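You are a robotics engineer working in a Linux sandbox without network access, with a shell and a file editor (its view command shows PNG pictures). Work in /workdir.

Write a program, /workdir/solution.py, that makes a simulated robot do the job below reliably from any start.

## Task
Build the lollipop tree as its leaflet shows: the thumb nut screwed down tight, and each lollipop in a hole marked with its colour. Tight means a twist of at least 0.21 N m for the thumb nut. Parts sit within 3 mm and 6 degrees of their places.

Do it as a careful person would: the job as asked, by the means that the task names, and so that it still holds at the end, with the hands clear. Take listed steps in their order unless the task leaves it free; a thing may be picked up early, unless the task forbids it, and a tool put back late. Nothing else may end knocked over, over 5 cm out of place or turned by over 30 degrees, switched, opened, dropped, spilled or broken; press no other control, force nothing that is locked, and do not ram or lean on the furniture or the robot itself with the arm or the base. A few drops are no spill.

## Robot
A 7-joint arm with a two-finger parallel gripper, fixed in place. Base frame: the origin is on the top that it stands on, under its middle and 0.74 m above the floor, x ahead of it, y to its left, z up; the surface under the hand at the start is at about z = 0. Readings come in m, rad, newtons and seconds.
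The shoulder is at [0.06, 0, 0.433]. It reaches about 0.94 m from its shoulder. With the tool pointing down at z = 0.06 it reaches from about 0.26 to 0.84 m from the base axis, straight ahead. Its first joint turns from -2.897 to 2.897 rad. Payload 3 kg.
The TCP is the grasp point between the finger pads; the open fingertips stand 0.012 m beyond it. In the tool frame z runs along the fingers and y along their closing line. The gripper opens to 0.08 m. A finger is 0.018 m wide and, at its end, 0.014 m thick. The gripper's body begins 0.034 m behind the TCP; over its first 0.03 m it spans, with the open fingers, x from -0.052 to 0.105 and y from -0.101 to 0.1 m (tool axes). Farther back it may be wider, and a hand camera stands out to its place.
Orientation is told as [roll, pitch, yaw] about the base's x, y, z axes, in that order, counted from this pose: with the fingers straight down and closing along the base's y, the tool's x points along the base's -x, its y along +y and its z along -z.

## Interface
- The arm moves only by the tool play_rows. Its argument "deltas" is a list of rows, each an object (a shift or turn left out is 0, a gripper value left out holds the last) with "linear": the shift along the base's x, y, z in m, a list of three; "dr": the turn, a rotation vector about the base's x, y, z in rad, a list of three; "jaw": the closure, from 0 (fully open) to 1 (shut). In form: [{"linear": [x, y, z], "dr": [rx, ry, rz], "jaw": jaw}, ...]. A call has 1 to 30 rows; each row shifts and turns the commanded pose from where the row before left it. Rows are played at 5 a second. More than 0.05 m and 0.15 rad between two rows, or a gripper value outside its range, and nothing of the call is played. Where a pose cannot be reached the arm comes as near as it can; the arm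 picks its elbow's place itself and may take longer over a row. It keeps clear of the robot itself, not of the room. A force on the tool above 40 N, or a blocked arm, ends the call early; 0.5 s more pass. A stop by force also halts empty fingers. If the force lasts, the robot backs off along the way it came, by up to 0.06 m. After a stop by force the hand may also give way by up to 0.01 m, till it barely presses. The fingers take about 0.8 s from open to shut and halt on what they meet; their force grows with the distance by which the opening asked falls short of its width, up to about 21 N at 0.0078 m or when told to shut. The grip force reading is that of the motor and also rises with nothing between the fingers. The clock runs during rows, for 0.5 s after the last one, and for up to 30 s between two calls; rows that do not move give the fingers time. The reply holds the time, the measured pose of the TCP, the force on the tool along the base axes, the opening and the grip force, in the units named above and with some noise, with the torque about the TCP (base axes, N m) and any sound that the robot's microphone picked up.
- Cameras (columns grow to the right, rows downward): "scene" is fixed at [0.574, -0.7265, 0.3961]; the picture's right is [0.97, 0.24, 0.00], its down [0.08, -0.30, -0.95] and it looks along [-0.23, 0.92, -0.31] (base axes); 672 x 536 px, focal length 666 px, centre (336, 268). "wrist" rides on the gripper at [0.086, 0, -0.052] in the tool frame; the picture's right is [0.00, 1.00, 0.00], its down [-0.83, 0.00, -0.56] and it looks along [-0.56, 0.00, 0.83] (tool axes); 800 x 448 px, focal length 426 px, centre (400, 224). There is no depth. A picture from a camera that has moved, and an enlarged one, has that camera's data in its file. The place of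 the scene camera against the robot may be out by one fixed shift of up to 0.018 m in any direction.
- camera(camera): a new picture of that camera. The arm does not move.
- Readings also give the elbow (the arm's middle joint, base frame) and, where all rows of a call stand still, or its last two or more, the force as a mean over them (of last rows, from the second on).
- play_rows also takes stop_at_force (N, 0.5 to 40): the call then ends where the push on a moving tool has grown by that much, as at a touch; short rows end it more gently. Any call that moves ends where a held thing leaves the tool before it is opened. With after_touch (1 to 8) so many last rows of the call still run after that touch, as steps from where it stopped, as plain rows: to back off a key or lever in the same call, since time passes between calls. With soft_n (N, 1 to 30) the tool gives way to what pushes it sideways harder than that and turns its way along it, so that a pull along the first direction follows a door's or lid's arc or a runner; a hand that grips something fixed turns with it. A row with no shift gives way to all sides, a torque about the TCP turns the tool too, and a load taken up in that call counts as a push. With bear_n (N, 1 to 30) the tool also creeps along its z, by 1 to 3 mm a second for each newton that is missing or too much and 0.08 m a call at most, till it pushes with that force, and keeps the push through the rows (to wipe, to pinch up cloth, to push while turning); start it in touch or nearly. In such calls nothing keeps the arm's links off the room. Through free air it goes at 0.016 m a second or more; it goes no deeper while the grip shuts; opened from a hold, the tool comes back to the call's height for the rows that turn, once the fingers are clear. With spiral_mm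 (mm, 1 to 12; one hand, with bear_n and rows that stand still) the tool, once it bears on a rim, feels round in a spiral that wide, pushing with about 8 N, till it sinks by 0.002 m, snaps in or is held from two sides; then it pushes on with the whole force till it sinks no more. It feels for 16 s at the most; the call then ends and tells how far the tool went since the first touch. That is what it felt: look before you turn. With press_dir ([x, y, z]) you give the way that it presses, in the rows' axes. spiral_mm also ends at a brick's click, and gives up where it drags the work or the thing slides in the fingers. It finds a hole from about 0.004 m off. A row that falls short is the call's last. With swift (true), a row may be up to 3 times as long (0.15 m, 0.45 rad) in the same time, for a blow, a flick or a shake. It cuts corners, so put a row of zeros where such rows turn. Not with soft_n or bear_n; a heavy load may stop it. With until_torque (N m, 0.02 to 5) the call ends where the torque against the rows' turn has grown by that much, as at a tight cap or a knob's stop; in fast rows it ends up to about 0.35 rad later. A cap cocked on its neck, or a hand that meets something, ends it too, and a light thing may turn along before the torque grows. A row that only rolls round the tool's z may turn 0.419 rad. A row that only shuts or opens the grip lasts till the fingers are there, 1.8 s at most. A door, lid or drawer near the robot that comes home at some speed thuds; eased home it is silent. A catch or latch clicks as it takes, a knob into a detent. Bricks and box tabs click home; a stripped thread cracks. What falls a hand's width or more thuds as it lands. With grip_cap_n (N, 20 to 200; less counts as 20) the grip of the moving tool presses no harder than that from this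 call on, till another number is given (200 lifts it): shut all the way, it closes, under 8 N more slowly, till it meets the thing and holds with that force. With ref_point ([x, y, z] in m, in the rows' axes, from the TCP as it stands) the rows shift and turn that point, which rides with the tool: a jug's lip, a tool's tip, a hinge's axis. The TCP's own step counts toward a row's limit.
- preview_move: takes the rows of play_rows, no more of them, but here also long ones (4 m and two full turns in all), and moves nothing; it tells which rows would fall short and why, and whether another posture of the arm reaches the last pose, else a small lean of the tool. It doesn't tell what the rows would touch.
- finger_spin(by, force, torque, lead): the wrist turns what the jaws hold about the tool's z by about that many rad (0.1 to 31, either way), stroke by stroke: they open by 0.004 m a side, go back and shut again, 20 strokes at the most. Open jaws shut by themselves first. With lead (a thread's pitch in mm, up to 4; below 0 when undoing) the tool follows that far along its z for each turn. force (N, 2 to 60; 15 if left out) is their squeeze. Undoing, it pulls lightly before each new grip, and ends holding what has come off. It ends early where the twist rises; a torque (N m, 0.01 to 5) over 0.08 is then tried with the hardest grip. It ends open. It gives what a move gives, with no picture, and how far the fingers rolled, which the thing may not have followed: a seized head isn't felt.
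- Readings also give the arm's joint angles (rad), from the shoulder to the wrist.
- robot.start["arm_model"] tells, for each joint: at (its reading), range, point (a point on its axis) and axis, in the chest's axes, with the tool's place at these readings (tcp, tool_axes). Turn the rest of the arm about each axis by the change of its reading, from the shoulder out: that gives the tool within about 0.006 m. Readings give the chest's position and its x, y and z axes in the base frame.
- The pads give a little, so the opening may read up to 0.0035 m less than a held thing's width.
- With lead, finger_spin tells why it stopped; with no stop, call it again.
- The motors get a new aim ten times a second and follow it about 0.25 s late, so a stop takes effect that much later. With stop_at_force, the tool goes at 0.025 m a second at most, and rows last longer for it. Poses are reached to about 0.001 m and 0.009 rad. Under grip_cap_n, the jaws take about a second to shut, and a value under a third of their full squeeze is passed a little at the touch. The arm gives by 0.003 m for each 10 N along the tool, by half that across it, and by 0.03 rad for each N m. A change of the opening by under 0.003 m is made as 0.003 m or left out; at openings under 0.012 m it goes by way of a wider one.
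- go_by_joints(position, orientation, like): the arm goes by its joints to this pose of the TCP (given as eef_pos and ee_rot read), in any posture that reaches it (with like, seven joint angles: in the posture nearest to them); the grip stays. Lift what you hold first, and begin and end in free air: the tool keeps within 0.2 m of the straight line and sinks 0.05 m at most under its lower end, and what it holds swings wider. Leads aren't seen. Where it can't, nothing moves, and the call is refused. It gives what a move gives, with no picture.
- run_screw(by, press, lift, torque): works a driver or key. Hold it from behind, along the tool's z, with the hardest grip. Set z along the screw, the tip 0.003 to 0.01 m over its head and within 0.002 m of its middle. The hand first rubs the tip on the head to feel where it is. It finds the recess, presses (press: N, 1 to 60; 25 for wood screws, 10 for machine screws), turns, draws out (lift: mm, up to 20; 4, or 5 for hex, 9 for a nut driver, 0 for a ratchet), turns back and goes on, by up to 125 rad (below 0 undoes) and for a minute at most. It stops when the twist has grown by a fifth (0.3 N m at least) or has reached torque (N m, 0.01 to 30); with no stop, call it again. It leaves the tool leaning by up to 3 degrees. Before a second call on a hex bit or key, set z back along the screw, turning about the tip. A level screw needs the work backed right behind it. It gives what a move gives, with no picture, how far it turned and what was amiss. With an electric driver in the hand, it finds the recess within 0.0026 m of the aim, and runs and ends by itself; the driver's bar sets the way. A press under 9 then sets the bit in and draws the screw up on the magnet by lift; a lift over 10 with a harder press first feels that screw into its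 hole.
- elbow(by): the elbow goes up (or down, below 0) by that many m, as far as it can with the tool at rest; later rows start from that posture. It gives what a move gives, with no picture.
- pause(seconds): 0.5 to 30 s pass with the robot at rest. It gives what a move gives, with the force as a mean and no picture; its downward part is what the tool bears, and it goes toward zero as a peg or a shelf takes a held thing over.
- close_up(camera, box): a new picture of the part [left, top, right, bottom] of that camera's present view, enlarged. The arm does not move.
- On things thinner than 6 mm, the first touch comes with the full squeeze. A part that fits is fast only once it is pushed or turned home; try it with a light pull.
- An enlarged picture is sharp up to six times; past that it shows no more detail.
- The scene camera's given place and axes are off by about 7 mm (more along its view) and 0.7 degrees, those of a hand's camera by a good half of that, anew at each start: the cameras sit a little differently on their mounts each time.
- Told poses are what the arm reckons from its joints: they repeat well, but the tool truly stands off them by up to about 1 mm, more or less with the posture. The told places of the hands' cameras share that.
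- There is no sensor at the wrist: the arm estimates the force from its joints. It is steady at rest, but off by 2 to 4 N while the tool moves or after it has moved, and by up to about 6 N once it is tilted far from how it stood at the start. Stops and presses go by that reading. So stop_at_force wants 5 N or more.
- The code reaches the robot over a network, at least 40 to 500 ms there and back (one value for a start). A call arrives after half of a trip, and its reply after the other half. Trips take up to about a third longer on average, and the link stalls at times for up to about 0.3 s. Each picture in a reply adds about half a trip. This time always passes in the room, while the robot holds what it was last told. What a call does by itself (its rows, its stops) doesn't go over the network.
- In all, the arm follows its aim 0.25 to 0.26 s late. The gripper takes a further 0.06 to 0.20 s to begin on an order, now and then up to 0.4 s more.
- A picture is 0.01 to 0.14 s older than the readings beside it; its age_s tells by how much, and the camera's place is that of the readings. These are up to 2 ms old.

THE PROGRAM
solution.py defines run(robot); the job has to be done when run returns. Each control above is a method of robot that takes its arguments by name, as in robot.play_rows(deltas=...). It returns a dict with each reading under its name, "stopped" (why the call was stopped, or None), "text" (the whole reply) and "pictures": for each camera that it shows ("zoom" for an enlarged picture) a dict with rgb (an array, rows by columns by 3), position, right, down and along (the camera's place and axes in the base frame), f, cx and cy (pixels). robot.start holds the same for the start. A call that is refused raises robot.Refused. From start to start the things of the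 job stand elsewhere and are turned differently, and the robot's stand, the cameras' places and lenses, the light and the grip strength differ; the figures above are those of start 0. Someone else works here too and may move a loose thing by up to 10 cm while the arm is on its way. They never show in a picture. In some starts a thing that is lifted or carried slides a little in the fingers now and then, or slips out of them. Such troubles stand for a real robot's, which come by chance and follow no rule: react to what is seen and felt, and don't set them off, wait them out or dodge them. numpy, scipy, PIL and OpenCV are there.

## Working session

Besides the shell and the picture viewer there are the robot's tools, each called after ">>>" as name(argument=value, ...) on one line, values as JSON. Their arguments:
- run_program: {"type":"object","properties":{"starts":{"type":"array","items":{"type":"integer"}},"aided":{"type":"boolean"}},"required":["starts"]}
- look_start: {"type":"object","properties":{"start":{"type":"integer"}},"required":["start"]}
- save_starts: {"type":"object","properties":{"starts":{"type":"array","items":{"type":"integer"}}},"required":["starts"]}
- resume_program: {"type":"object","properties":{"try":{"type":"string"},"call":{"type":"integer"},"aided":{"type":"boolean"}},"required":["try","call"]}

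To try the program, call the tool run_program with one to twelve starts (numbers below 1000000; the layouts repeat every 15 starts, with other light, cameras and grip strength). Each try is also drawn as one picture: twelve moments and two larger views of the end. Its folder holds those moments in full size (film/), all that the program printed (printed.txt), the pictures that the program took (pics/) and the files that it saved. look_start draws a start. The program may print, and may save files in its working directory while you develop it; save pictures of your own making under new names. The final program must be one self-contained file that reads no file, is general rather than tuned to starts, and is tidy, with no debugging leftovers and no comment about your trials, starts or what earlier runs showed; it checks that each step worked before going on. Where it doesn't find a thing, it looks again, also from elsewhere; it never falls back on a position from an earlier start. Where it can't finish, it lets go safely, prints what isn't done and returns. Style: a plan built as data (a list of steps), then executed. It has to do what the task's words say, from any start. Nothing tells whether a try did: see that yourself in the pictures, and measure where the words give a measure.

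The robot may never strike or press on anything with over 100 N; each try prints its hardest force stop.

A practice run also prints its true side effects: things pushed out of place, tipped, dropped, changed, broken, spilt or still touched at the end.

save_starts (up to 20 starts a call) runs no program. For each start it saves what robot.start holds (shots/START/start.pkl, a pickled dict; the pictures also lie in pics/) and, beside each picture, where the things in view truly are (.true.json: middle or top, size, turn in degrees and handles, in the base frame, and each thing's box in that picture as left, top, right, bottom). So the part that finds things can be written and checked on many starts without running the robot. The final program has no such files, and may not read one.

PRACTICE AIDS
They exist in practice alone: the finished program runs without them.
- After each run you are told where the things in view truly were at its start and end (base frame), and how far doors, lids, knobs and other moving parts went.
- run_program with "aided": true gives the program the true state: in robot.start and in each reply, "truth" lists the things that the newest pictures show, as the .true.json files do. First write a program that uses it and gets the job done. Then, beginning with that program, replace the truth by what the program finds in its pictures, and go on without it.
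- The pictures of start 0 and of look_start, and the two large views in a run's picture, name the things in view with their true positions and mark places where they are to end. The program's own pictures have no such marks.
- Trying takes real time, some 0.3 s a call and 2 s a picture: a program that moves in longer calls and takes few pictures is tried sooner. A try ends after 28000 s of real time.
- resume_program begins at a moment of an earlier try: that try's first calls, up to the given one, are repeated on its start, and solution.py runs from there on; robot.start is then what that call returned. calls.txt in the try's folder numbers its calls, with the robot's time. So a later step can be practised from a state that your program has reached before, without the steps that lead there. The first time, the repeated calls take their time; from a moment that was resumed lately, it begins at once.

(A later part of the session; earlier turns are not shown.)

```bash
cd /workdir && cat src/f_find.py src/g_bench.py
```

```text
# ---------------------------------------------------------------- finding things

CELL = 0.003
STATIONS = np.concatenate([[0.017, 0.022], np.linspace(0.031, STICK_REACH - 0.0015, 12),
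                           STICK_REACH + np.array([0.003, 0.006])])


class TopView:
    """The bench as seen from above, put together from several views."""

    def __init__(self, views, leaflet, fixtures):
        self.views, (self.origin, self.yaw), self.maps = views, leaflet, {}
        across, ahead = np.meshgrid(np.arange(-BENCH_SIDE, BENCH_SIDE, CELL), np.arange(-0.68, SHEET_DEPTH, CELL))
        self.cells = self.origin + np.stack([across, ahead, 0 * ahead], -1) @ rz(self.yaw).T
        coarse, self.weights = self.cells[::8, ::8] + 0.02 * UP, []
        for view in views:
            clear = np.float32(~fixtures.hides(view.eye, coarse)) * (0.4 / norm(coarse - view.eye)) ** 3
            self.weights.append(cv2.resize(clear, self.cells.shape[1::-1]) * view.shows(self.cells))

    def map(self, colour, z):
        """From 1 where all views show the colour at that height to -1 where none does; 0 where unseen."""
        if (colour, z) not in self.maps:
            votes = sum(weight * (2 * view.at(colour, view.project(self.cells + z * UP)) - 1)
                        for view, weight in zip(self.views, self.weights))
            self.maps[colour, z] = np.float32(votes / (sum(self.weights) + 0.03))
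        return self.maps[colour, z]

    def match(self, patterns, z, size, angles):
        """The best place and axes for patterns (colour, signed distance from its patches), and its score."""
        span_ = CELL * np.arange(-int(size / CELL), int(size / CELL) + 1)
        points, best = np.stack(np.meshgrid(span_, span_, [0]), -1)[:, :, 0], (-1,)
        for angle in angles:
            total = 0
            for colour, distance in patterns:
                gaps = distance(points @ rz(angle))
                inside, border = gaps < -0.001, (gaps > 0.002) & (gaps < 0.008)
                kernel = np.float32(inside / inside.sum() - border / border.sum())
                total = total + cv2.filter2D(self.map(colour, z), -1, kernel, borderType=cv2.BORDER_CONSTANT)
            cell = np.unravel_index(total.argmax(), total.shape)
            if total[cell] / 2 / len(patterns) > best[0]:
                best = total[cell] / 2 / len(patterns), self.cells[cell], rz(self.yaw + angle)
        return best


def find_foot(top):
    score, place, axes = top.match([("orange", lambda p: norm(p) - FOOT_RADIUS)], 0.012, FOOT_RADIUS + 0.01, [0.0])
    return fit(Foot("foot", place, axes), top.views, FLAT, WIDE) if score > 0.4 else None


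def find_tier(top, name):
    """A tier by its marks: on the table, in its seat, or else caught on the post or on something low."""
    kind = TIERS[name]

    def marks(colour):
        middles = kind.ring * heading(np.array([angle for c, angle in kind.marks if c == colour]))
        return colour, lambda p: np.abs(norm(p[..., None, :] - middles).min(-1) - 0.007) - 0.004

    patterns, angles = [marks(c) for c in sorted(dict(kind.marks))], np.arange(0, np.pi / 2, 0.004 / kind.ring)
    for heights, least in (((0, kind.seat), 0.3), ((0.013, BLOCK_HEIGHT, 0.055, POST_SHOULDER), 0.15)):
        matches = [(*top.match(patterns, z + DISC_THICKNESS, kind.ring + 0.02, angles), z) for z in heights]
        for score, place, axes, z in sorted(matches, key=lambda match: -match[0]):
            if score > least:
                tier = fit(Tier(name, place + z * UP, axes), top.views, ANYHOW, WIDE[1:], (0.01, 0.1))
                if z in (0, kind.seat) and abs(tier.place[2] - z) < 0.003 and tier.axes[2, 2] > np.cos(rad(3)):
                    tier = fit(Tier(name, at_height(tier.place, z), rz(tier.yaw)), top.views, FLAT_TURNING)
                if confirmed(tier, top.views, share=0.3):
                    return tier
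    return None


def find_block(top, name):
    half = np.array([BLOCK_LENGTH / 2, BLOCK_WIDTHS[name] / 2, 1])
    score, place, axes = top.match([("wood", lambda p: (np.abs(p) - half).max(-1))], BLOCK_HEIGHT, 0.135,
                                   rad(np.arange(0, 180, 3)))
    return fit(Block(name, place, axes), top.views, FLAT_TURNING, WIDE) if score > 0.5 else None


def round_blobs(view, colour):
    """Middles and radii, in pixels, of the round parts of a colour's patches."""
    mask = np.uint8(view.layer(colour))
    outlines = [c for c in cv2.findContours(mask, cv2.RETR_EXTERNAL, cv2.CHAIN_APPROX_SIMPLE)[0] if len(c) > 6]
    depth = cv2.distanceTransform(cv2.drawContours(mask, outlines, -1, 1, -1), cv2.DIST_L2, 5)
    blobs = []
    while depth.max() > 4 and len(blobs) < 30:
        _, radius, _, middle = cv2.minMaxLoc(depth)
        blobs.append((np.array(middle) + 0.5, radius))
        cv2.circle(depth, middle, int(1.5 * radius), 0, -1)
    return blobs


def ball_votes(views, colour, places, radius):
    """For each view and place, how well a ball shows there (1 at best), or nan where it is out of the picture."""
    ring, votes = circle(1.0, count=12)[:, :2], []
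    for view in views:
        pixels = view.project(places)[:, None]
        size = (radius * view.focal / np.maximum(view.depth(places), 0.02))[:, None, None]
        inside, outside = (view.at(colour, pixels + share * size * ring).mean(1) for share in (0.75, 1.4))
        votes.append(np.where(view.shows(places), inside - outside, np.nan))
    return np.array(votes)


def find_balls(views, colour, radius, room, heights):
    """Middles of balls of a colour, the surest first."""
    found = []
    for view in views:
        for pixel, size in round_blobs(view, colour):
            places = view.on_level(pixel, heights)
            ratio = size * view.depth(places) / (radius * view.focal)
            places = places[(ratio > 0.72) & (ratio < 1.25) & (room.solid_distance(places) > radius - 0.006)]
            if len(places):
                votes = ball_votes(views, colour, places, radius)
                total = np.nansum(np.maximum(votes - 0.3, -0.15), 0) - 2 * places[:, 2]
                found.append((total.max(), places[total.argmax()]))
    kept = []
    for total, place in sorted(found, key=lambda f: -f[0]):
        if total > 0.25 and all(norm(place - other) > 1.5 * radius for other in kept):
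            kept.append(place)
    return kept


def middle_hue(place, views, radius):
    hues = [view.at("hsv", view.project(place + circle(radius, count=12)))
            for view in views if view.shows(place)] + [np.zeros((0, 3))]
    hues = np.vstack(hues)
    hues = hues[(hues[:, 1] > 0.5) & (np.abs(hues[:, 0] - 45) < 15), 0]
    return np.median(hues) if len(hues) else 0.0


def find_nut(views, room, foot):
    """The nut: on the stud, or else standing on the table or on another part."""
    nuts = [fit(Nut("nut", at_height(foot.place, NUT_SEAT + 0.004), np.eye(3)), views, (2,), WIDE[1:])] if foot else []
    heights = np.array([0, DISC_THICKNESS, BLOCK_HEIGHT] + [kind.seat + DISC_THICKNESS for kind in TIERS.values()])
    nuts += [fit(Nut("nut", place - 0.015 * UP, np.eye(3)), views, FLAT)
             for place in find_balls(views, "amber", NUT_RADIUS, room, heights + 0.015)]
    return next((nut for nut in nuts if confirmed(nut, views, room)
                 and 30 < middle_hue(nut.place + 0.015 * UP, views, 0.006) < 43), None)


def stick_votes(view, lollipop, sticks, hidden):
    """For each direction, how well the view shows a wrapper's twist and then a white stick that way."""
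    points = lollipop.place + STATIONS[:, None] * sticks[:, None]
    pixels = view.project(points)
    scale = view.focal / np.maximum(view.depth(points), 0.02)
    side = (unit(pixels[:, -1] - pixels[:, 0] + 1e-9) @ [[0, 1], [-1, 0]])[:, None] * scale[..., None]
    left, a, b, right = (view.at("tone", pixels + across * side) for across in (-0.0036, -0.0007, 0.0007, 0.0036))
    middle = (a + b) / 2
    lighter = middle.min(-1) - np.maximum(left.min(-1), right.min(-1))
    unlike = np.minimum(norm(middle - left), norm(middle - right)) - 0.5 * norm(left - right) - np.ptp(middle, axis=-1)
    ridge = np.tanh(np.maximum(lighter, 0.35 * unlike) / 0.15).clip(0)
    twist = view.at(lollipop.name, pixels[:, :2]) - 0.5
    past_head = norm(pixels - view.project(lollipop.place)) > (HEAD_RADIUS + 0.002) * scale
    votes = np.hstack([3 * twist, ridge[:, 2:-2] - 0.15, -ridge[:, -2:]])
    return (votes * (past_head & ~hidden & (view.at("open", pixels) > 0.99))).sum(1) / 15


def directions(count):
    k = np.arange(count) + 0.5
    z = 1 - 2 * k / count
    return np.sqrt(1 - z * z)[:, None] * heading(k * np.pi * (3 - np.sqrt(5))) + z[:, None] * UP


def best_direction(score, sticks):
    for keep, spread in ((10, 0.025), (4, 0.01), (2, 0.004)):
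        sticks = sticks[np.argsort(-score(sticks))[:keep]]
        sticks = unit(np.vstack([sticks] + [sticks + size * spread * offset
                                            for size in (0.5, 1.2) for offset in directions(14)]))
    return sticks[score(sticks).argmax()]


def find_stick(lollipop, views, room):
    """The lollipop with its stick turned as the views show it and as it can rest."""
    views = sorted((v for v in views if v.shows(lollipop.place)), key=lambda v: norm(v.eye - lollipop.place))[:6]
    room = room.around(lollipop.place, 0.1)
    aloft = min(lollipop.place[2], room.solid_distance(lollipop.place)) > HEAD_RADIUS + 0.02

    def score(sticks):
        tips = lollipop.place + STICK_REACH * sticks
        inside = room.solid_distance(lollipop.place + STATIONS[:, None] * sticks[:, None]) < -0.002
        resting = 3 * (sticks[:, 2] < -0.99) if aloft else np.exp(-((tips[:, 2] - STICK_RADIUS) / 0.002) ** 2)
        return (sum(stick_votes(view, lollipop, sticks, inside) for view in views) + 0.1 * resting
                - 2 * (tips[:, 2] < -0.001) - 0.5 * inside[:, :7].any(1))

    drop = np.clip((lollipop.place[2] - STICK_RADIUS) / STICK_REACH, -1, 1)
    return lollipop.pointing(best_direction(score, np.vstack([directions(2500), circle(np.sqrt(1 - drop ** 2), -drop, 240)])))


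def find_heads(views, room):
    found = []
    for colour in ("red", "yellow", "green"):
        for place in find_balls(views, colour, HEAD_RADIUS, room, np.arange(HEAD_HEIGHT, 0.2, 0.004)):
            head = fit(Lollipop(colour, place, np.eye(3)), views, FREE)
            if head.place[2] < HEAD_HEIGHT + 0.004:
                head = fit(replace(head, place=at_height(head.place, HEAD_HEIGHT)), views, FLAT)
            if (all(norm(head.place - other.place) > 0.02 for other in found) and confirmed(head, views, room)
                    and room.solid_distance(head.place) > HEAD_RADIUS / 2
                    and (colour != "yellow" or middle_hue(head.place, views, 0.005) > 43)):
                found.append(head)
    return found


def seated_in(hole, head):
    """The lollipop standing in the hole, if its head is where it then would be."""
    reach = hole - HOLE_DEPTH * UP - head.place
    fits = norm(reach[:2]) < 0.01 and abs(norm(reach) - STICK_REACH) < 0.003 and reach[2] < 0
    return head.pointing(unit(reach)) if fits else None


def find_things(views, leaflet):
    """Everything on the bench that the views show."""
    room = leaflet_shape(*leaflet) + STAND
    top = TopView(views, leaflet, room)
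    large, small = (find_tier(top, name) for name in TIERS)
    hidden = large is not None and large.place[2] == large.kind.seat
    foot = Foot("foot", at_height(large.place, 0), large.axes) if hidden else find_foot(top)
    things = [t for t in (foot, large, small, *(find_block(top, name) for name in BLOCK_WIDTHS)) if t]
    room = sum((thing.shape() for thing in things), room)
    holes = [hole for tier in (large, small) if tier for _, hole in tier.holes()]
    for head in find_heads(views, room):
        things.append(next(filter(None, (seated_in(hole, head) for hole in holes)), None) or find_stick(head, views, room))
    return things + list(filter(None, [find_nut(views, room, foot)]))


def calibrate_on_bench(camera, views, leaflet):
    """Calibrates the camera, first roughly on the big things and then on the marks and the heads."""
    camera.seat_on(views)
    for finely in (False, True):
        room = leaflet_shape(*leaflet) + STAND
        top = TopView(views, leaflet, room)
        things = [t for t in (find_foot(top), *(find_block(top, name) for name in BLOCK_WIDTHS)) if t]
        if finely:
            tiers = [t for t in (find_tier(top, name) for name in TIERS) if t]
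            things = tiers + find_heads(views, sum((thing.shape() for thing in things + tiers), room))
        calibrate(camera, [(t, FREE if t.place[2] > 0.02 else t.slides) for t in things], views,
                  (0.003, 0.002, 0.0015) if finely else (0.02, 0.012, 0.006, 0.003))
        leaflet = find_leaflet(views, leaflet)
    return leaflet


def find_post(view, foot):
    """The square post, from an enlarged picture from above."""
    posts = [fit(Post("post", foot.place, rz(yaw)), [view], FLAT_TURNING, (0.003, 0.0015, 0.0007, 0.0004))
             for yaw in rad([0, 22.5, 45, 67.5])]
    post = max(posts, key=lambda p: support(p, view, reach=0.0003)[0])
    found, due = support(post, view, reach=0.0003)
    if found < max(20, 0.6 * due):
        raise Trouble("the post's square is not clear")
    return post


def held_stick_votes(view, lollipop, sticks):
    """For each direction, how well a near view shows the two sides of a stick that ends where it should."""
    stations = np.concatenate([np.linspace(0.034, STICK_REACH - 0.002, 20), STICK_REACH + np.array([0.0015, 0.003, 0.005])])
    points = lollipop.place + stations[:, None] * sticks[:, None]
    pixels = view.project(points)
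    side = (unit(pixels[:, -1] - pixels[:, 0] + 1e-9) @ [[0, 1], [-1, 0]])[:, None] * view.focal / view.depth(points)[..., None]
    tones = [view.at("tone", pixels + across * side) for across in (-0.0028, -0.0011, 0, 0.0011, 0.0028)]
    sides = (np.tanh(norm(tones[0] - tones[1]) / 0.15) + np.tanh(norm(tones[3] - tones[4]) / 0.15)) / 2
    steps = np.tanh(sum(norm(np.diff(tone, axis=1)) for tone in tones[1:4]) / 0.8)
    return (sides[:, :20].mean(1) + 0.3 * (sides[:, 17:20].mean(1) - sides[:, 20:].mean(1))
            + 0.3 * steps[:, 19] - 0.5 * steps[:, :19].max(1))


def find_held_lollipop(view, held):
    """The lollipop between the fingers, measured afresh; both poses are in the tool's frame."""
    expected = found = held.moved(*view.hand).taken_as(WrappedHead)
    across = unit(np.cross(expected.place - view.eye, view.hand[1][:, 1]))
    pitch, sideways = grid(rad(np.arange(-40, 41, 1.0)), rad(np.arange(-12, 12.1, 0.5)))
    for _ in range(2):
        head = expected.pointing(found.stick)
        slide = max(np.arange(-0.012, 0.0121, 0.001),
                    key=lambda d: support(head.shifted(d * across), view, reach=0.001)[0] - 500 * abs(d))
        head = fit(head.shifted(slide * across), [view], FREE, FINE, (0.0005, 0))
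        found = head.pointing(best_direction(
            lambda sticks: held_stick_votes(view, head, sticks) - 0.3 * np.minimum(norm(sticks - expected.stick), 0.4),
            view.hand[1] @ ry(pitch) @ rz(sideways) @ held.stick))
    if not confirmed(found, [view], share=0.3):
        raise Trouble("the lollipop is not between the fingers")
    found = fit(found.taken_as(WholeLollipop), [view], ANYHOW, (0.0015, 0.001, 0.0006), (0.0002, 0.02))
    return found.taken_as(Lollipop).seen_from(*view.hand)


# ---------------------------------------------------------------- the bench: what is known, and looking again

BUSY_SPACE = Shape([span((-2, 2), (-2, 2), (0, 0.2))])
OVERVIEW = ((-0.3, -0.36), (-0.3, -0.06), (0.03, -0.1), (0.36, -0.06), (0.36, -0.36), (0.03, -0.36))
INVENTORY = {"foot": 1, "nut": 1, "red": 4, "yellow": 4, "green": 4, **dict.fromkeys([*TIERS, *BLOCK_WIDTHS], 1)}


def camera_axes(azimuth, tilt, roll):
    """Axes of a camera that looks down, leaning by tilt so that it looks toward azimuth."""
    return rz(azimuth) @ ry(-tilt) @ rz(roll - azimuth) @ DOWN


class Bench:
    """The things on the table and in the hand, as last seen."""

    def __init__(self, robot):
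        self.arm = Arm(robot)
        self.camera = Camera(robot.start["pictures"]["wrist"], self.arm.place, self.arm.axes)
        self.leaflet, self.things, self.surveys = None, [], 0
        self.held, self.holds = None, None  # the thing in the hand, in the tool's frame, and the kind of its hold
        self.way_out = None  # the places by which the hand gets clear from where it is
        self.setbacks = []  # the visits that did not work out
        self.foot_clear = self.nut_tight = False

    def named(self, name):
        return [thing for thing in self.things if thing.name == name]

    def find(self, name):
        if not self.named(name):
            raise Trouble(f"the {name} was not found")
        return self.named(name)[0]

    def room(self, *without):
        fixtures = leaflet_shape(*self.leaflet) if self.leaflet else Shape()
        return sum((thing.shape() for thing in self.things if thing not in without), fixtures)

    def on_post(self, thing):
        return any(norm((thing.place - foot.place)[:2]) < 0.006 for foot in self.named("foot"))

    def mounted(self, name):
        return any(self.on_post(tier) and abs(tier.place[2] - tier.kind.seat) < 0.003 for tier in self.named(name))

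    def holes(self, colour):
        return [(tier, k) for name in TIERS if self.mounted(name) for tier in self.named(name)
                for k, (mark, _) in enumerate(tier.holes()) if mark == colour]

    def planted(self, colour):
        """For each hole of the colour, the lollipop that stands in it, or None."""
        return [next((lollipop for lollipop in self.named(colour) if seated_in(tier.holes()[k][1], lollipop)), None)
                for tier, k in self.holes(colour)]

    def loose(self, *colours):
        return [lollipop for colour in colours for lollipop in self.named(colour) if lollipop not in self.planted(colour)]

    def travel(self, goal):
        arm, room = self.arm, self.room()
        load = None if self.held is None else self.held.shape().balls
        if clearance(BUSY_SPACE, np.array([arm.q, goal]), arm.gap, load).min() > 0.01:
            room = room + BUSY_SPACE
        route = find_route(room, arm.q, goal, arm.gap, load)
        if route is None:
            raise NoWay("there is no free way")
        for q in route:
            arm.go(q)

    def picture(self):
        picture = self.arm.call("camera", camera="wrist")["pictures"]["wrist"]
        return View(self.camera, picture, (self.arm.place, self.arm.axes), self.arm.gap)

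    def zoom(self, view, points):
        """An enlarged picture of the part of the present view that holds the points."""
        pixels = view.project(points)
        half = np.maximum((np.ptp(pixels, axis=0) / view.size).max() / 2, 1 / 12).clip(0, 0.5) * view.size
        middle = np.clip((pixels.min(0) + pixels.max(0)) / 2, half, view.size - half)
        box = [int(v) for v in np.concatenate([middle - half, middle + half])]
        picture = self.arm.call("close_up", camera="wrist", box=box)["pictures"]["zoom"]
        return View(self.camera, picture, view.reading, view.gap)

    def look_at(self, target, distance, azimuth, tilt, roll, cost):
        """Takes a picture of the target from the handiest of the given sides, with the hand above everything."""
        room, axes = self.room() + BUSY_SPACE, camera_axes(azimuth, tilt, roll)
        places, tools = self.camera.hand_poses(target - np.reshape(distance, (-1, 1)) * axes[..., 2], axes)
        free = hand_clearance((room + STAND).around(target, 0.7, 0.1), places, tools, self.arm.gap) > 0.015
        order = np.argsort(np.where(free, cost, np.inf))[:min(200, free.sum())]
        q, effort = best_postures(room, places[order], tools[order], self.arm.q)
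        for k in np.argsort(effort + cost[order])[:min(4, np.isfinite(effort).sum())]:
            with suppress(NoWay):
                self.travel(q[k])
                return self.picture()
        raise NoWay("there is no free place to look from")

    def look_around(self):
        """Turns the hand on the spot, high over the table, until the leaflet is found."""
        arm, views = self.arm, []
        out = bearing(arm.place - SHOULDER)
        for reach, height in ((0.4, 0.46), (0.36, 0.56)):
            arm.move(at_height(SHOULDER + reach * heading(out), height), step=0.045)
            for wrist in (1.9, 0.63, -0.63, -1.9, -3.14):
                arm.go(np.append(arm.q[:6], wrist))
                views.append(self.picture())
            self.camera.balance_on(views)
            with suppress(Trouble):
                self.leaflet = find_leaflet(views)
                return views
        raise Trouble("the leaflet was not found")

    def overview(self, slant):
        """Pictures that cover the table in front of the leaflet, from straight above or slanting toward the robot."""
        place, yaw = self.leaflet
        azimuth, tilt, roll = grid(rad(np.arange(0, 360, 45)), rad([0, 10, 20, 30, 40]), yaw + rad(np.arange(0, 360, 30)))
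        azimuth, tilt, roll = (a[(tilt > 0) | (azimuth == 0)] for a in (azimuth, tilt, roll))
        views, spots = [], [place + rz(yaw) @ (across, ahead, 0) for across, ahead in OVERVIEW]
        first = np.argmin(norm(np.array(spots) - self.arm.place)) if self.surveys else 0
        for target in spots[first:] + spots[:first]:
            sight = camera_axes(azimuth, tilt, roll)[..., 2]
            wanted = np.sin(slant) * heading(bearing(-target) + self.surveys % 3 - 1) - np.cos(slant) * UP
            cost = 2 * norm(sight - wanted) + 0.6 * np.abs(np.cos(roll - yaw)) + STAND.hides(target - 0.44 * sight, target)
            with suppress(NoWay):
                views.append(self.look_at(target, 0.44, azimuth, tilt, roll, cost))
        return views

    def survey(self):
        """Finds all things afresh; while any is missing, looks from other sides too."""
        views = [] if self.leaflet else self.look_around()
        for slant in rad([0, 35]):
            views += self.overview(slant)
            if not views:
                raise Trouble("the bench could not be looked at")
            if not self.surveys:
                self.leaflet = calibrate_on_bench(self.camera, views, self.leaflet)
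                self.arm.set_level(self.camera.level)
            self.surveys += 1
            self.things = find_things(views, self.leaflet)
            if all(len(self.named(name)) == count for name, count in INVENTORY.items()):
                return

    def look_again(self, thing, view, freedoms=None, reaches=NEAR):
        """The thing as the view shows it now; as it was where the view cannot tell."""
        room = self.room(thing).around(thing.place, 0.4) + STAND
        close = isinstance(thing, Lollipop) and view.depth(thing.place) < 0.25
        model = thing.taken_as(WholeLollipop) if close else thing
        fitted = fit(model, [view], freedoms or model.slides, reaches, (0.004, 0.06))
        found, due = support(fitted, view, room)
        if due < 16:
            return thing
        if found < 0.5 * due:
            raise Trouble(f"the {thing.title} is not where it was")
        return fitted.taken_as(type(thing))

    def follow_tree(self, tier, view):
        """Measures a mounted tier, and moves the whole tree along with it."""
        fitted = self.look_again(tier, view, UPRIGHT, WIDE[1:])
        if abs(fitted.place[2] - tier.kind.seat) > 0.004:
            raise Trouble(f"the {tier.name} is not in its seat")
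        turn = rz(fitted.yaw - tier.yaw)
        shift = at_height(fitted.place - turn @ tier.place, 0)
        for thing in self.things:
            if thing.name == "foot" or (thing.place[2] > 0.03 and norm((thing.place - fitted.place)[:2]) < 0.095):
                thing.place, thing.axes = shift + turn @ thing.place, turn @ thing.axes
        return fitted
```

```bash
cd /workdir && cat src/h_plan.py src/i_hand.py
```

```text
# ---------------------------------------------------------------- planning to take and to leave things

@dataclass(frozen=True)
class Holds:
    """Ways to hold a thing: its places and axes in the tool's frame, and how much each is disliked."""
    places: np.ndarray
    axes: np.ndarray
    costs: np.ndarray
    width: float  # the opening that is read when it is held
    gaps: tuple  # openings for coming and going, the widest first

    def only(self, held):
        return replace(self, places=held.place[None], axes=held.axes[None], costs=np.zeros(1))


@dataclass
class Way:
    """Straight legs of the tool away from a pose, as the shifts to their corners, and the posture at their end."""
    shifts: np.ndarray
    q: np.ndarray


@dataclass(eq=False)
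class Visit:
    """A pose in which the hand takes or leaves a thing, with its ways there when empty and when loaded."""
    thing: Thing
    holds: Holds
    place: np.ndarray
    axes: np.ndarray
    gap: float
    empty: Way
    loaded: Way
    cost: float

    @property
    def held(self):
        return self.thing.seen_from(self.place, self.axes)


def spins(degrees):
    return rad(np.arange(0, 360, degrees))


def first(found):
    return next(iter(found), None)


def tool_poses(places, axes, held_places, held_axes):
    """Where the tool is when a thing that it holds so stands so."""
    tools = axes @ np.swapaxes(held_axes, -1, -2)
    return places - (tools @ held_places[..., None])[..., 0], tools


def tier_holds(kind):
    pitch = rad([57, 50, 64, 72, 40, 30])
    axes = np.swapaxes(ry(pitch) @ DOWN, 1, 2)
    return Holds(-(kind.height - 0.012) * axes[..., 2], axes, 2 * np.abs(pitch - pitch[0]), 2 * kind.hub + 0.0005,
                 (0.06, 0.05))


def nut_holds(pitches=(0,)):
    axes = np.swapaxes(ry(rad(pitches)) @ DOWN, 1, 2)
    return Holds(-0.016 * axes[..., 2], axes, rad(pitches), 0.0305, (0.052, 0.044, 0.039))


def lollipop_holds(pitches, skews, offsets, stations, width, gaps):
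    """Holds by the stick's angles from the fingers, the grasped point's offset and its station along the stick."""
    pitch, skew, k, station = grid(rad(pitches), rad(skews), np.arange(len(offsets)), stations)
    axes, offset = ry(pitch) @ rx(skew), np.array(offsets)[k]
    places = offset - station[:, None] * axes[..., 2]
    shape = Lollipop("", np.zeros(3), np.eye(3)).shape()
    hands = tool_poses(np.zeros(3), np.eye(3), places, axes)
    free = (hand_clearance(shape, *hands, width + 0.003) > -0.001) & (hand_clearance(shape, *hands, gaps[-1]) > 0.0005)
    costs = 1.5 * np.abs(skew) + (norm(offset * (1.5, 0, 1)) / 0.009) ** 2 + 10 * (station - stations[0])
    return Holds(places[free], axes[free], costs[free], width, gaps)


HEAD_OFFSETS, HEAD_GAPS = ((0, 0, 0), (0, 0, 0.003), (-0.003, 0, 0.005), (0, 0, 0.007)), (0.042, 0.036, 0.032)
PLANTING_HOLDS = lollipop_holds(np.arange(24, 57, 5.0), np.arange(-24, 25, 12), HEAD_OFFSETS, [0.0], 0.0256, HEAD_GAPS)
SHIFTING_HOLDS = (
    lollipop_holds(np.arange(-165, 180, 15), np.arange(-45, 46, 15), HEAD_OFFSETS[1:], [0.0], 0.0256, HEAD_GAPS),
    lollipop_holds(np.arange(-165, 180, 15), [-75, -65, -55, -45, 45, 55, 65, 75],
                   [(x, 0, z) for x in (-0.0055, -0.003, 0.003, 0.0055) for z in (0.005, 0.0075)], [0.0], 0.0256, HEAD_GAPS),
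    lollipop_holds(np.r_[-150:-29:15, 30:151:15], [0], [(0, 0, z) for z in (0.003, 0.006, 0.0075, 0.009)],
                   [0.04, 0.05, 0.06, 0.068], 0.003, (0.022, 0.013)),
)


def rate_poses(room, places, axes, costs, gap, least, near=None, most=2000):
    """The costs of tool poses with tightness and awkwardness added (infinite: impossible), and their postures."""
    height, postures = hand_height(places, axes, gap), np.zeros((len(places), 7))
    costs = costs + np.where(height > 0.0003, 0.6 * np.maximum(0, 1 - height / 0.003) ** 2, np.inf)
    k = np.flatnonzero(np.isfinite(costs))
    if len(k):
        middle = places[k].mean(0)
        gaps = hand_clearance((room + STAND + POLE).around(middle, 0.21 + norm(places[k] - middle).max()),
                              places[k], axes[k], gap)
        costs[k] += np.where(gaps > least, 2 * np.maximum(0, 1 - gaps / 0.012) ** 2, np.inf)
    order = np.argsort(costs)[:np.isfinite(costs).sum()]
    costs[order[most:]] = np.inf
    for k in np.array_split(order[:most], len(order[:most]) // 400 + 1):
        postures[k], effort = best_postures(room, places[k], axes[k], near)
        costs[k] += effort
    return costs, postures


def likeness(places, axes, place, turn):
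    """1 for tool poses that are the same as the given one, falling to 0 as they differ."""
    return np.exp(-(norm(places - place) / 0.03) ** 2 - 2 * (3 - (axes * turn).sum((1, 2))))


def legs_away(axes, loaded, rise):
    """Ways out from a pose, the plainest first."""
    back = -axes[:, 2]
    backing = [[0.07 * back], [0.07 * back, 0.07 * UP], [0.03 * back, 0.1 * UP], [0.13 * back]]
    rising = [[0.08 * UP], [0.15 * UP]]
    sliding = [[lift * UP, length * heading(bearing(back) + turn), 0.1 * UP] for length in (0.05, 0.12)
               for lift in (0.032, 0.008) for turn in rad([0, 45, -45, 90, -90, 135, -135, 180])]
    if rise:
        return [[rise * UP] + legs for legs in [[], [0.04 * UP]] + backing + rising]
    return (rising + backing if loaded else backing + rising) + sliding


def find_way(room, q, gap, load=None, rise=0.0):
    """A way out from a posture on which nothing gets tighter than it is there."""
    place, axes = tool_pose(q)
    near = (room + STAND + POLE).around(place, 0.45)

    def gaps_at(shifts):
        poses = place + shifts, np.broadcast_to(axes, (len(shifts), 3, 3))
        found = np.minimum(hand_clearance(near, *poses, gap), 4 * hand_height(*poses, gap))
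        return np.column_stack([found] + ([] if load is None else [load_clearance(near, *poses, load)]))

    needed = np.minimum(gaps_at(np.zeros((1, 3))), 0.005) - 0.001
    if rise:
        needed[:, 1:][needed[:, 1:] < 0] = -1  # what is threaded on or stuck in something
    for legs in legs_away(axes, load is not None, rise):
        corners = np.cumsum([np.zeros(3)] + legs, 0)
        between = np.vstack([np.linspace(a, b, int(norm(b - a) / 0.007) + 2) for a, b in zip(corners, corners[1:])])
        if gaps_at(corners[-1:]).min() > 0.016 and all((gaps_at(part) > needed).all() for part in (between[2::5], between)):
            path = track(q, place + corners[1:], axes)
            if path is not None and np.min(arm_clearance(room, path)) > 0:
                return Way(corners, path[-1])
    return None


def candidates(things, holds, turns):
    """Tool poses for every thing, hold and turn about the thing's axis, with the thing's and the hold's number."""
    t, h, turn = grid(np.arange(len(things)), np.arange(len(holds.costs)), turns)
    places, axes = (np.array([getattr(thing, key) for thing in things]) for key in ("place", "axes"))
    return *tool_poses(places[t], axes[t] @ rz(turn), holds.places[h], holds.axes[h]), t, h


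def visits(bench, room, things, holds, turns, dislike=None, least=0.0015, rise=0.0):
    """Visits at which the hand holds one of the things where it stands or is to stand, the best first."""
    places, axes, t, h = candidates(things, holds, turns)
    costs = holds.costs[h] + (0 if dislike is None else dislike(places, axes, t))
    for setback in bench.setbacks:
        costs = costs + 3 * likeness(places, axes, setback.place, setback.axes) + (norm(places - setback.place) < 0.02)
    costs, postures = rate_poses(room, places, axes, costs, holds.gaps[-1], least, bench.arm.q, most=600)
    for _ in range(10):
        k = costs.argmin()
        if np.isinf(costs[k]):
            return
        thing, pose = things[t[k]], (places[k:k + 1], axes[k:k + 1])
        rooms = [min(hand_clearance(room + STAND, *pose, gap)[0], 4 * hand_height(*pose, gap)[0], 0.004) for gap in holds.gaps]
        gap = holds.gaps[np.argmax(np.array(rooms) > rooms[-1] - 0.0004)]
        load = thing.seen_from(places[k], axes[k]).shape().balls
        loaded = find_way(room, postures[k], holds.width, load, rise)
        empty = loaded and find_way(room + thing.shape(), postures[k], gap)
        if empty:
            yield Visit(thing, holds, places[k], axes[k], gap, empty, loaded, costs[k])
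        costs += 2 * likeness(places, axes, places[k], axes[k])
        costs[k] = np.inf


def grown_tree(bench):
    """The room that the tree will take when it is finished."""
    foot = bench.find("foot")
    return sum((Tier(name, at_height(foot.place, kind.seat), foot.axes).shape() for name, kind in TIERS.items()),
               Shape(drums=[foot.drum(0.088, 0.06, 0.134), foot.drum(0.052, 0.1, 0.194)]))


def drawing_out(bench, thing):
    """How far a thing has to go straight up before it is free."""
    if isinstance(thing, Lollipop):
        return 0.045 * (thing.stick[2] < -0.95)
    return (STUD_TOP + 0.03 - thing.place[2]) * bench.on_post(thing)


def picks(bench, room, thing, holds, least=0.0015, dislike=None):
    return visits(bench, room, [thing], holds, spins(10), dislike, least, drawing_out(bench, thing))


def fittings(bench, room, targets, holds, turns, dislike=None):
    return visits(bench, room, targets, holds, turns, dislike, 0.001, drawing_out(bench, targets[0]))


def fit_for(room, target, holds, turns):
    """The holds, each with the cost added of bringing the thing to its target with it."""
    places, axes, _, h = candidates([target], holds, turns)
    costs = rate_poses(room, places, axes, holds.costs[h], holds.gaps[-1], 0.003)[0]
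    return replace(holds, costs=costs.reshape(len(holds.costs), -1).min(1))


def resting_places(bench, thing):
    """Poses for the thing on free parts of the table from which it is easy to take again, and their costs."""
    place, yaw = bench.leaflet
    room = bench.room(thing) + (grown_tree(bench) if bench.named("foot") else Shape())
    spots = place + np.column_stack(grid(np.arange(-0.42, 0.46, 0.025), np.arange(-0.46, -0.07, 0.025), [0])) @ rz(yaw).T
    free = (room + STAND).distance(spots + HEAD_HEIGHT * UP) - (thing.kind.radius if isinstance(thing, Tier) else 0.047)
    costs = (np.where(free > 0.005, 4 * np.maximum(0, 1 - free / 0.09) ** 2, np.inf) + 4 * np.abs(norm(spots) - 0.52)
             + norm(spots - bench.arm.place))
    things, prices = [], []
    for _ in range(5):
        spot = spots[costs.argmin()]
        if isinstance(thing, Lollipop):
            slope = np.arccos((STICK_RADIUS - HEAD_HEIGHT) / STICK_REACH)
            things += [Lollipop(thing.name, spot + HEAD_HEIGHT * UP - 0.034 * heading(a), rz(a) @ ry(slope)) for a in spins(30)]
        else:
            things += [replace(thing, place=spot, axes=np.eye(3))]
        prices += [costs.min()] * (len(things) - len(prices))
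        costs[norm(spots - spot) < 0.1] = np.inf
    if isinstance(thing, Lollipop):
        plain = PLANTING_HOLDS.only(Lollipop("", np.array(HEAD_OFFSETS[2]), ry(rad(39))))
        prices += rate_poses(room, *candidates(things, plain, [np.pi])[:2], 0.0, HEAD_GAPS[0], 0.008)[0]
    return things, np.array(prices)


def layings(bench, held, holds, places=None):
    """Visits at which the held thing can be put down; a lollipop may be let go a little above the table."""
    things, costs = places or resting_places(bench, held)
    lifts = (0.001, 0.004, 0.008) if isinstance(held, Lollipop) else (0.0,)
    costs = (costs[:, None] + 150 * np.array(lifts)).ravel()
    return visits(bench, bench.room(), [thing.shifted(lift * UP) for thing in things for lift in lifts], holds.only(held),
                  spins(15), lambda places, axes, t: costs[t], least=0.005)


def standing_in(bench, colour):
    """A lollipop as it is to stand in each free hole of the colour, those nearest the robot first."""
    holes = [tier.holes()[k][1] for (tier, k), taken in zip(bench.holes(colour), bench.planted(colour)) if not taken]
    return [Lollipop(colour, hole + (STICK_REACH - HOLE_DEPTH) * UP, DOWN) for hole in sorted(holes, key=norm)]


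def cheapest(found):
    return min(filter(None, found), key=lambda visit: visit.cost, default=None)


def planting_holds(camera):
    """The holds in which the camera sees the whole stick."""
    border = camera.border(PLANTING_HOLDS.places + STICK_REACH * PLANTING_HOLDS.axes[..., 2])
    return replace(PLANTING_HOLDS, costs=PLANTING_HOLDS.costs + np.where(border > 25, np.maximum(0, 1 - border / 80) ** 2, np.inf))


def pick_for_planting(bench, colour):
    """The best visit to a loose lollipop that gives a hold with which it can go into a hole, or None."""
    for target in standing_in(bench, colour):
        holds = fit_for(bench.room(), target, planting_holds(bench.camera), spins(15))
        pick = cheapest(first(picks(bench, bench.room(lollipop), lollipop, holds)) for lollipop in bench.loose(colour))
        if pick and pick.cost < 6:
            return pick
    return None


def pick_for_shifting(bench, lollipop, room, least):
    """A visit to the lollipop that gives a hold with which it can be laid down in a better place, or None."""
    places = resting_places(bench, lollipop)
    found = [pick for holds in SHIFTING_HOLDS for pick in islice(picks(bench, room, lollipop, holds, least), 5)]
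    return first(pick for pick in sorted(found, key=lambda pick: pick.cost)
                 if first(layings(bench, pick.held, pick.holds, places)))


# ---------------------------------------------------------------- taking and leaving things

EMPTY_GAP = 0.0012
LOLLIPOP_COLOURS = ("green", "red", "yellow")


def need(visit, what):
    if visit is None:
        raise NoWay(f"there is no way to {what}")
    return visit


def come_in(bench, way, place, axes, short=0.0):
    """Feels its way in from the end of a way to a pose, or to a little short of it."""
    arm, bench.way_out = bench.arm, place + way.shifts
    goal = place + short * unit(way.shifts[1])
    for _ in range(2):
        corners = bench.way_out[1:1 + present_leg(bench)][::-1]
        if not arm.move(np.vstack([corners, goal]), axes, stop_at_force=8) or norm(arm.place - goal) < 0.003:
            return
    raise Trouble("the hand met something on its way in")


def present_leg(bench):
    away, lengths = norm(bench.way_out - bench.arm.place), norm(np.diff(bench.way_out, axis=0))
    return int(np.argmin(away[:-1] + away[1:] - lengths))


def withdraw(bench):
    if bench.way_out is not None:
        corners, bench.way_out = bench.way_out[1 + present_leg(bench):], None
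        if bench.arm.move(corners, step=0.02):
            raise Trouble("the hand was stopped on its way out")


def approach(bench, visit):
    """Brings the open fingers round a thing after a last look at it, and returns the thing as seen."""
    bench.setbacks.append(visit)
    bench.arm.grip(visit.gap)
    bench.travel(visit.empty.q)
    seen = bench.look_again(visit.thing, bench.picture())
    come_in(bench, visit.empty, *tool_poses(seen.place, seen.axes, visit.held.place, visit.held.axes))
    return seen


def take(bench, visit):
    arm, seen = bench.arm, approach(bench, visit)
    arm.grip(0)
    if arm.gap < EMPTY_GAP or abs(arm.gap - visit.holds.width) > 0.004:
        arm.grip(visit.gap)
        raise Trouble(f"the fingers did not get the {seen.title}")
    held = seen.seen_from(arm.place, arm.axes)
    bench.held, bench.holds = held.shifted((visit.held.place - held.place) * (0, 1, 0)), visit.holds
    bench.things.remove(visit.thing)
    bench.way_out = arm.aim[0] + visit.loaded.shifts
    withdraw(bench)
    check_hold(bench)
    bench.setbacks.pop()


def check_hold(bench):
    if bench.arm.gap < max(EMPTY_GAP, bench.holds.width - 0.005):
        raise Trouble(f"the {bench.held.title} slipped in the fingers")


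def carry(bench, visit):
    """Carries the held thing to the start of a visit's way in."""
    bench.travel(visit.loaded.q)
    check_hold(bench)
    bench.held = visit.held


def press_down(bench, place, step, force):
    """Goes down to a little below the place or to a touch, and tells how far above the place the tool stopped."""
    arm = bench.arm
    arm.move(at_height(arm.aim[0], place[2] - 0.006), step=step, stop_at_force=force)
    check_hold(bench)
    return arm.place[2] - place[2]


def let_go(bench, visit, thing):
    bench.arm.grip(visit.gap)
    bench.held = None
    bench.things.append(thing)
    bench.way_out = bench.arm.aim[0] + visit.empty.shifts
    withdraw(bench)


def put_down(bench):
    """Puts the held thing on a free part of the table, and returns it."""
    visit = need(first(layings(bench, bench.held, bench.holds)), f"put the {bench.held.title} down")
    bench.travel(visit.loaded.q)
    with suppress(Trouble):
        come_in(bench, visit.loaded, visit.place, visit.axes)
    let_go(bench, visit, visit.thing)
    return visit.thing


def shift(bench, visit):
    """Moves a lollipop to where it is easy to take."""
    take(bench, visit)
    lollipop = put_down(bench)
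    seen = bench.look_again(lollipop, bench.picture(), reaches=WIDE)
    lollipop.place, lollipop.axes = at_height(seen.place, HEAD_HEIGHT), seen.axes


def shift_neighbour(bench, things, pick_in):
    """Shifts a lollipop that keeps the hand from one of the things; tells whether there was one to shift."""
    loose = bench.loose(*LOLLIPOP_COLOURS)
    for thing in things:
        visit = pick_in(thing, bench.room(thing, *loose))
        if visit:
            places = visit.place + np.vstack([np.linspace(0, way.shifts[1], 6) for way in (visit.empty, visit.loaded)])
            poses, load = (places, np.broadcast_to(visit.axes, (12, 3, 3))), visit.held.shape().balls
            gaps = {other: min(hand_clearance(other.shape(), *poses, visit.gap).min(),
                               (other.shape().distance(carried(*poses, load[:, :3])) - load[:, 3]).min())
                    for other in loose if other is not thing}
            for other in sorted((other for other in gaps if gaps[other] < 0.02), key=gaps.get):
                pick = pick_for_shifting(bench, other, bench.room(other), 0.0005)
                if pick:
                    shift(bench, pick)
                    return True
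    return False


def free_lollipop(bench, lollipops):
    """Shifts one of the lollipops, or one that is in their way, to where it is easy to take."""
    def shift_one(least, *ignored):
        pick = cheapest(pick_for_shifting(bench, one, bench.room(one, *ignored), least) for one in lollipops)
        if pick:
            shift(bench, pick)
        return pick

    need(shift_one(0.0015) or shift_neighbour(bench, lollipops, lambda one, room: pick_for_shifting(bench, one, room, 0.001))
         or shift_one(-0.0005) or shift_one(-0.0005, *bench.loose(*LOLLIPOP_COLOURS)), f"take a {lollipops[0].title}")


def recover(bench):
    """Gets the hand clear and empty after a trouble, and looks at everything again."""
    arm = bench.arm
    with suppress(Trouble):
        withdraw(bench)
    if bench.held is not None and arm.gap > EMPTY_GAP:
        put_down(bench)
    bench.held = None
    for rise in (0.16, 0.1, 0.05) if arm.place[2] < 0.2 else ():
        path = track(arm.q, [arm.place + rise * UP], arm.axes)
        gaps = None if path is None else clearance(bench.room(), path, arm.gap)
        if path is not None and gaps.min() > min(gaps[0], 0.01) - 0.001:
            arm.move(arm.aim[0] + rise * UP)
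            break
    bench.survey()
```

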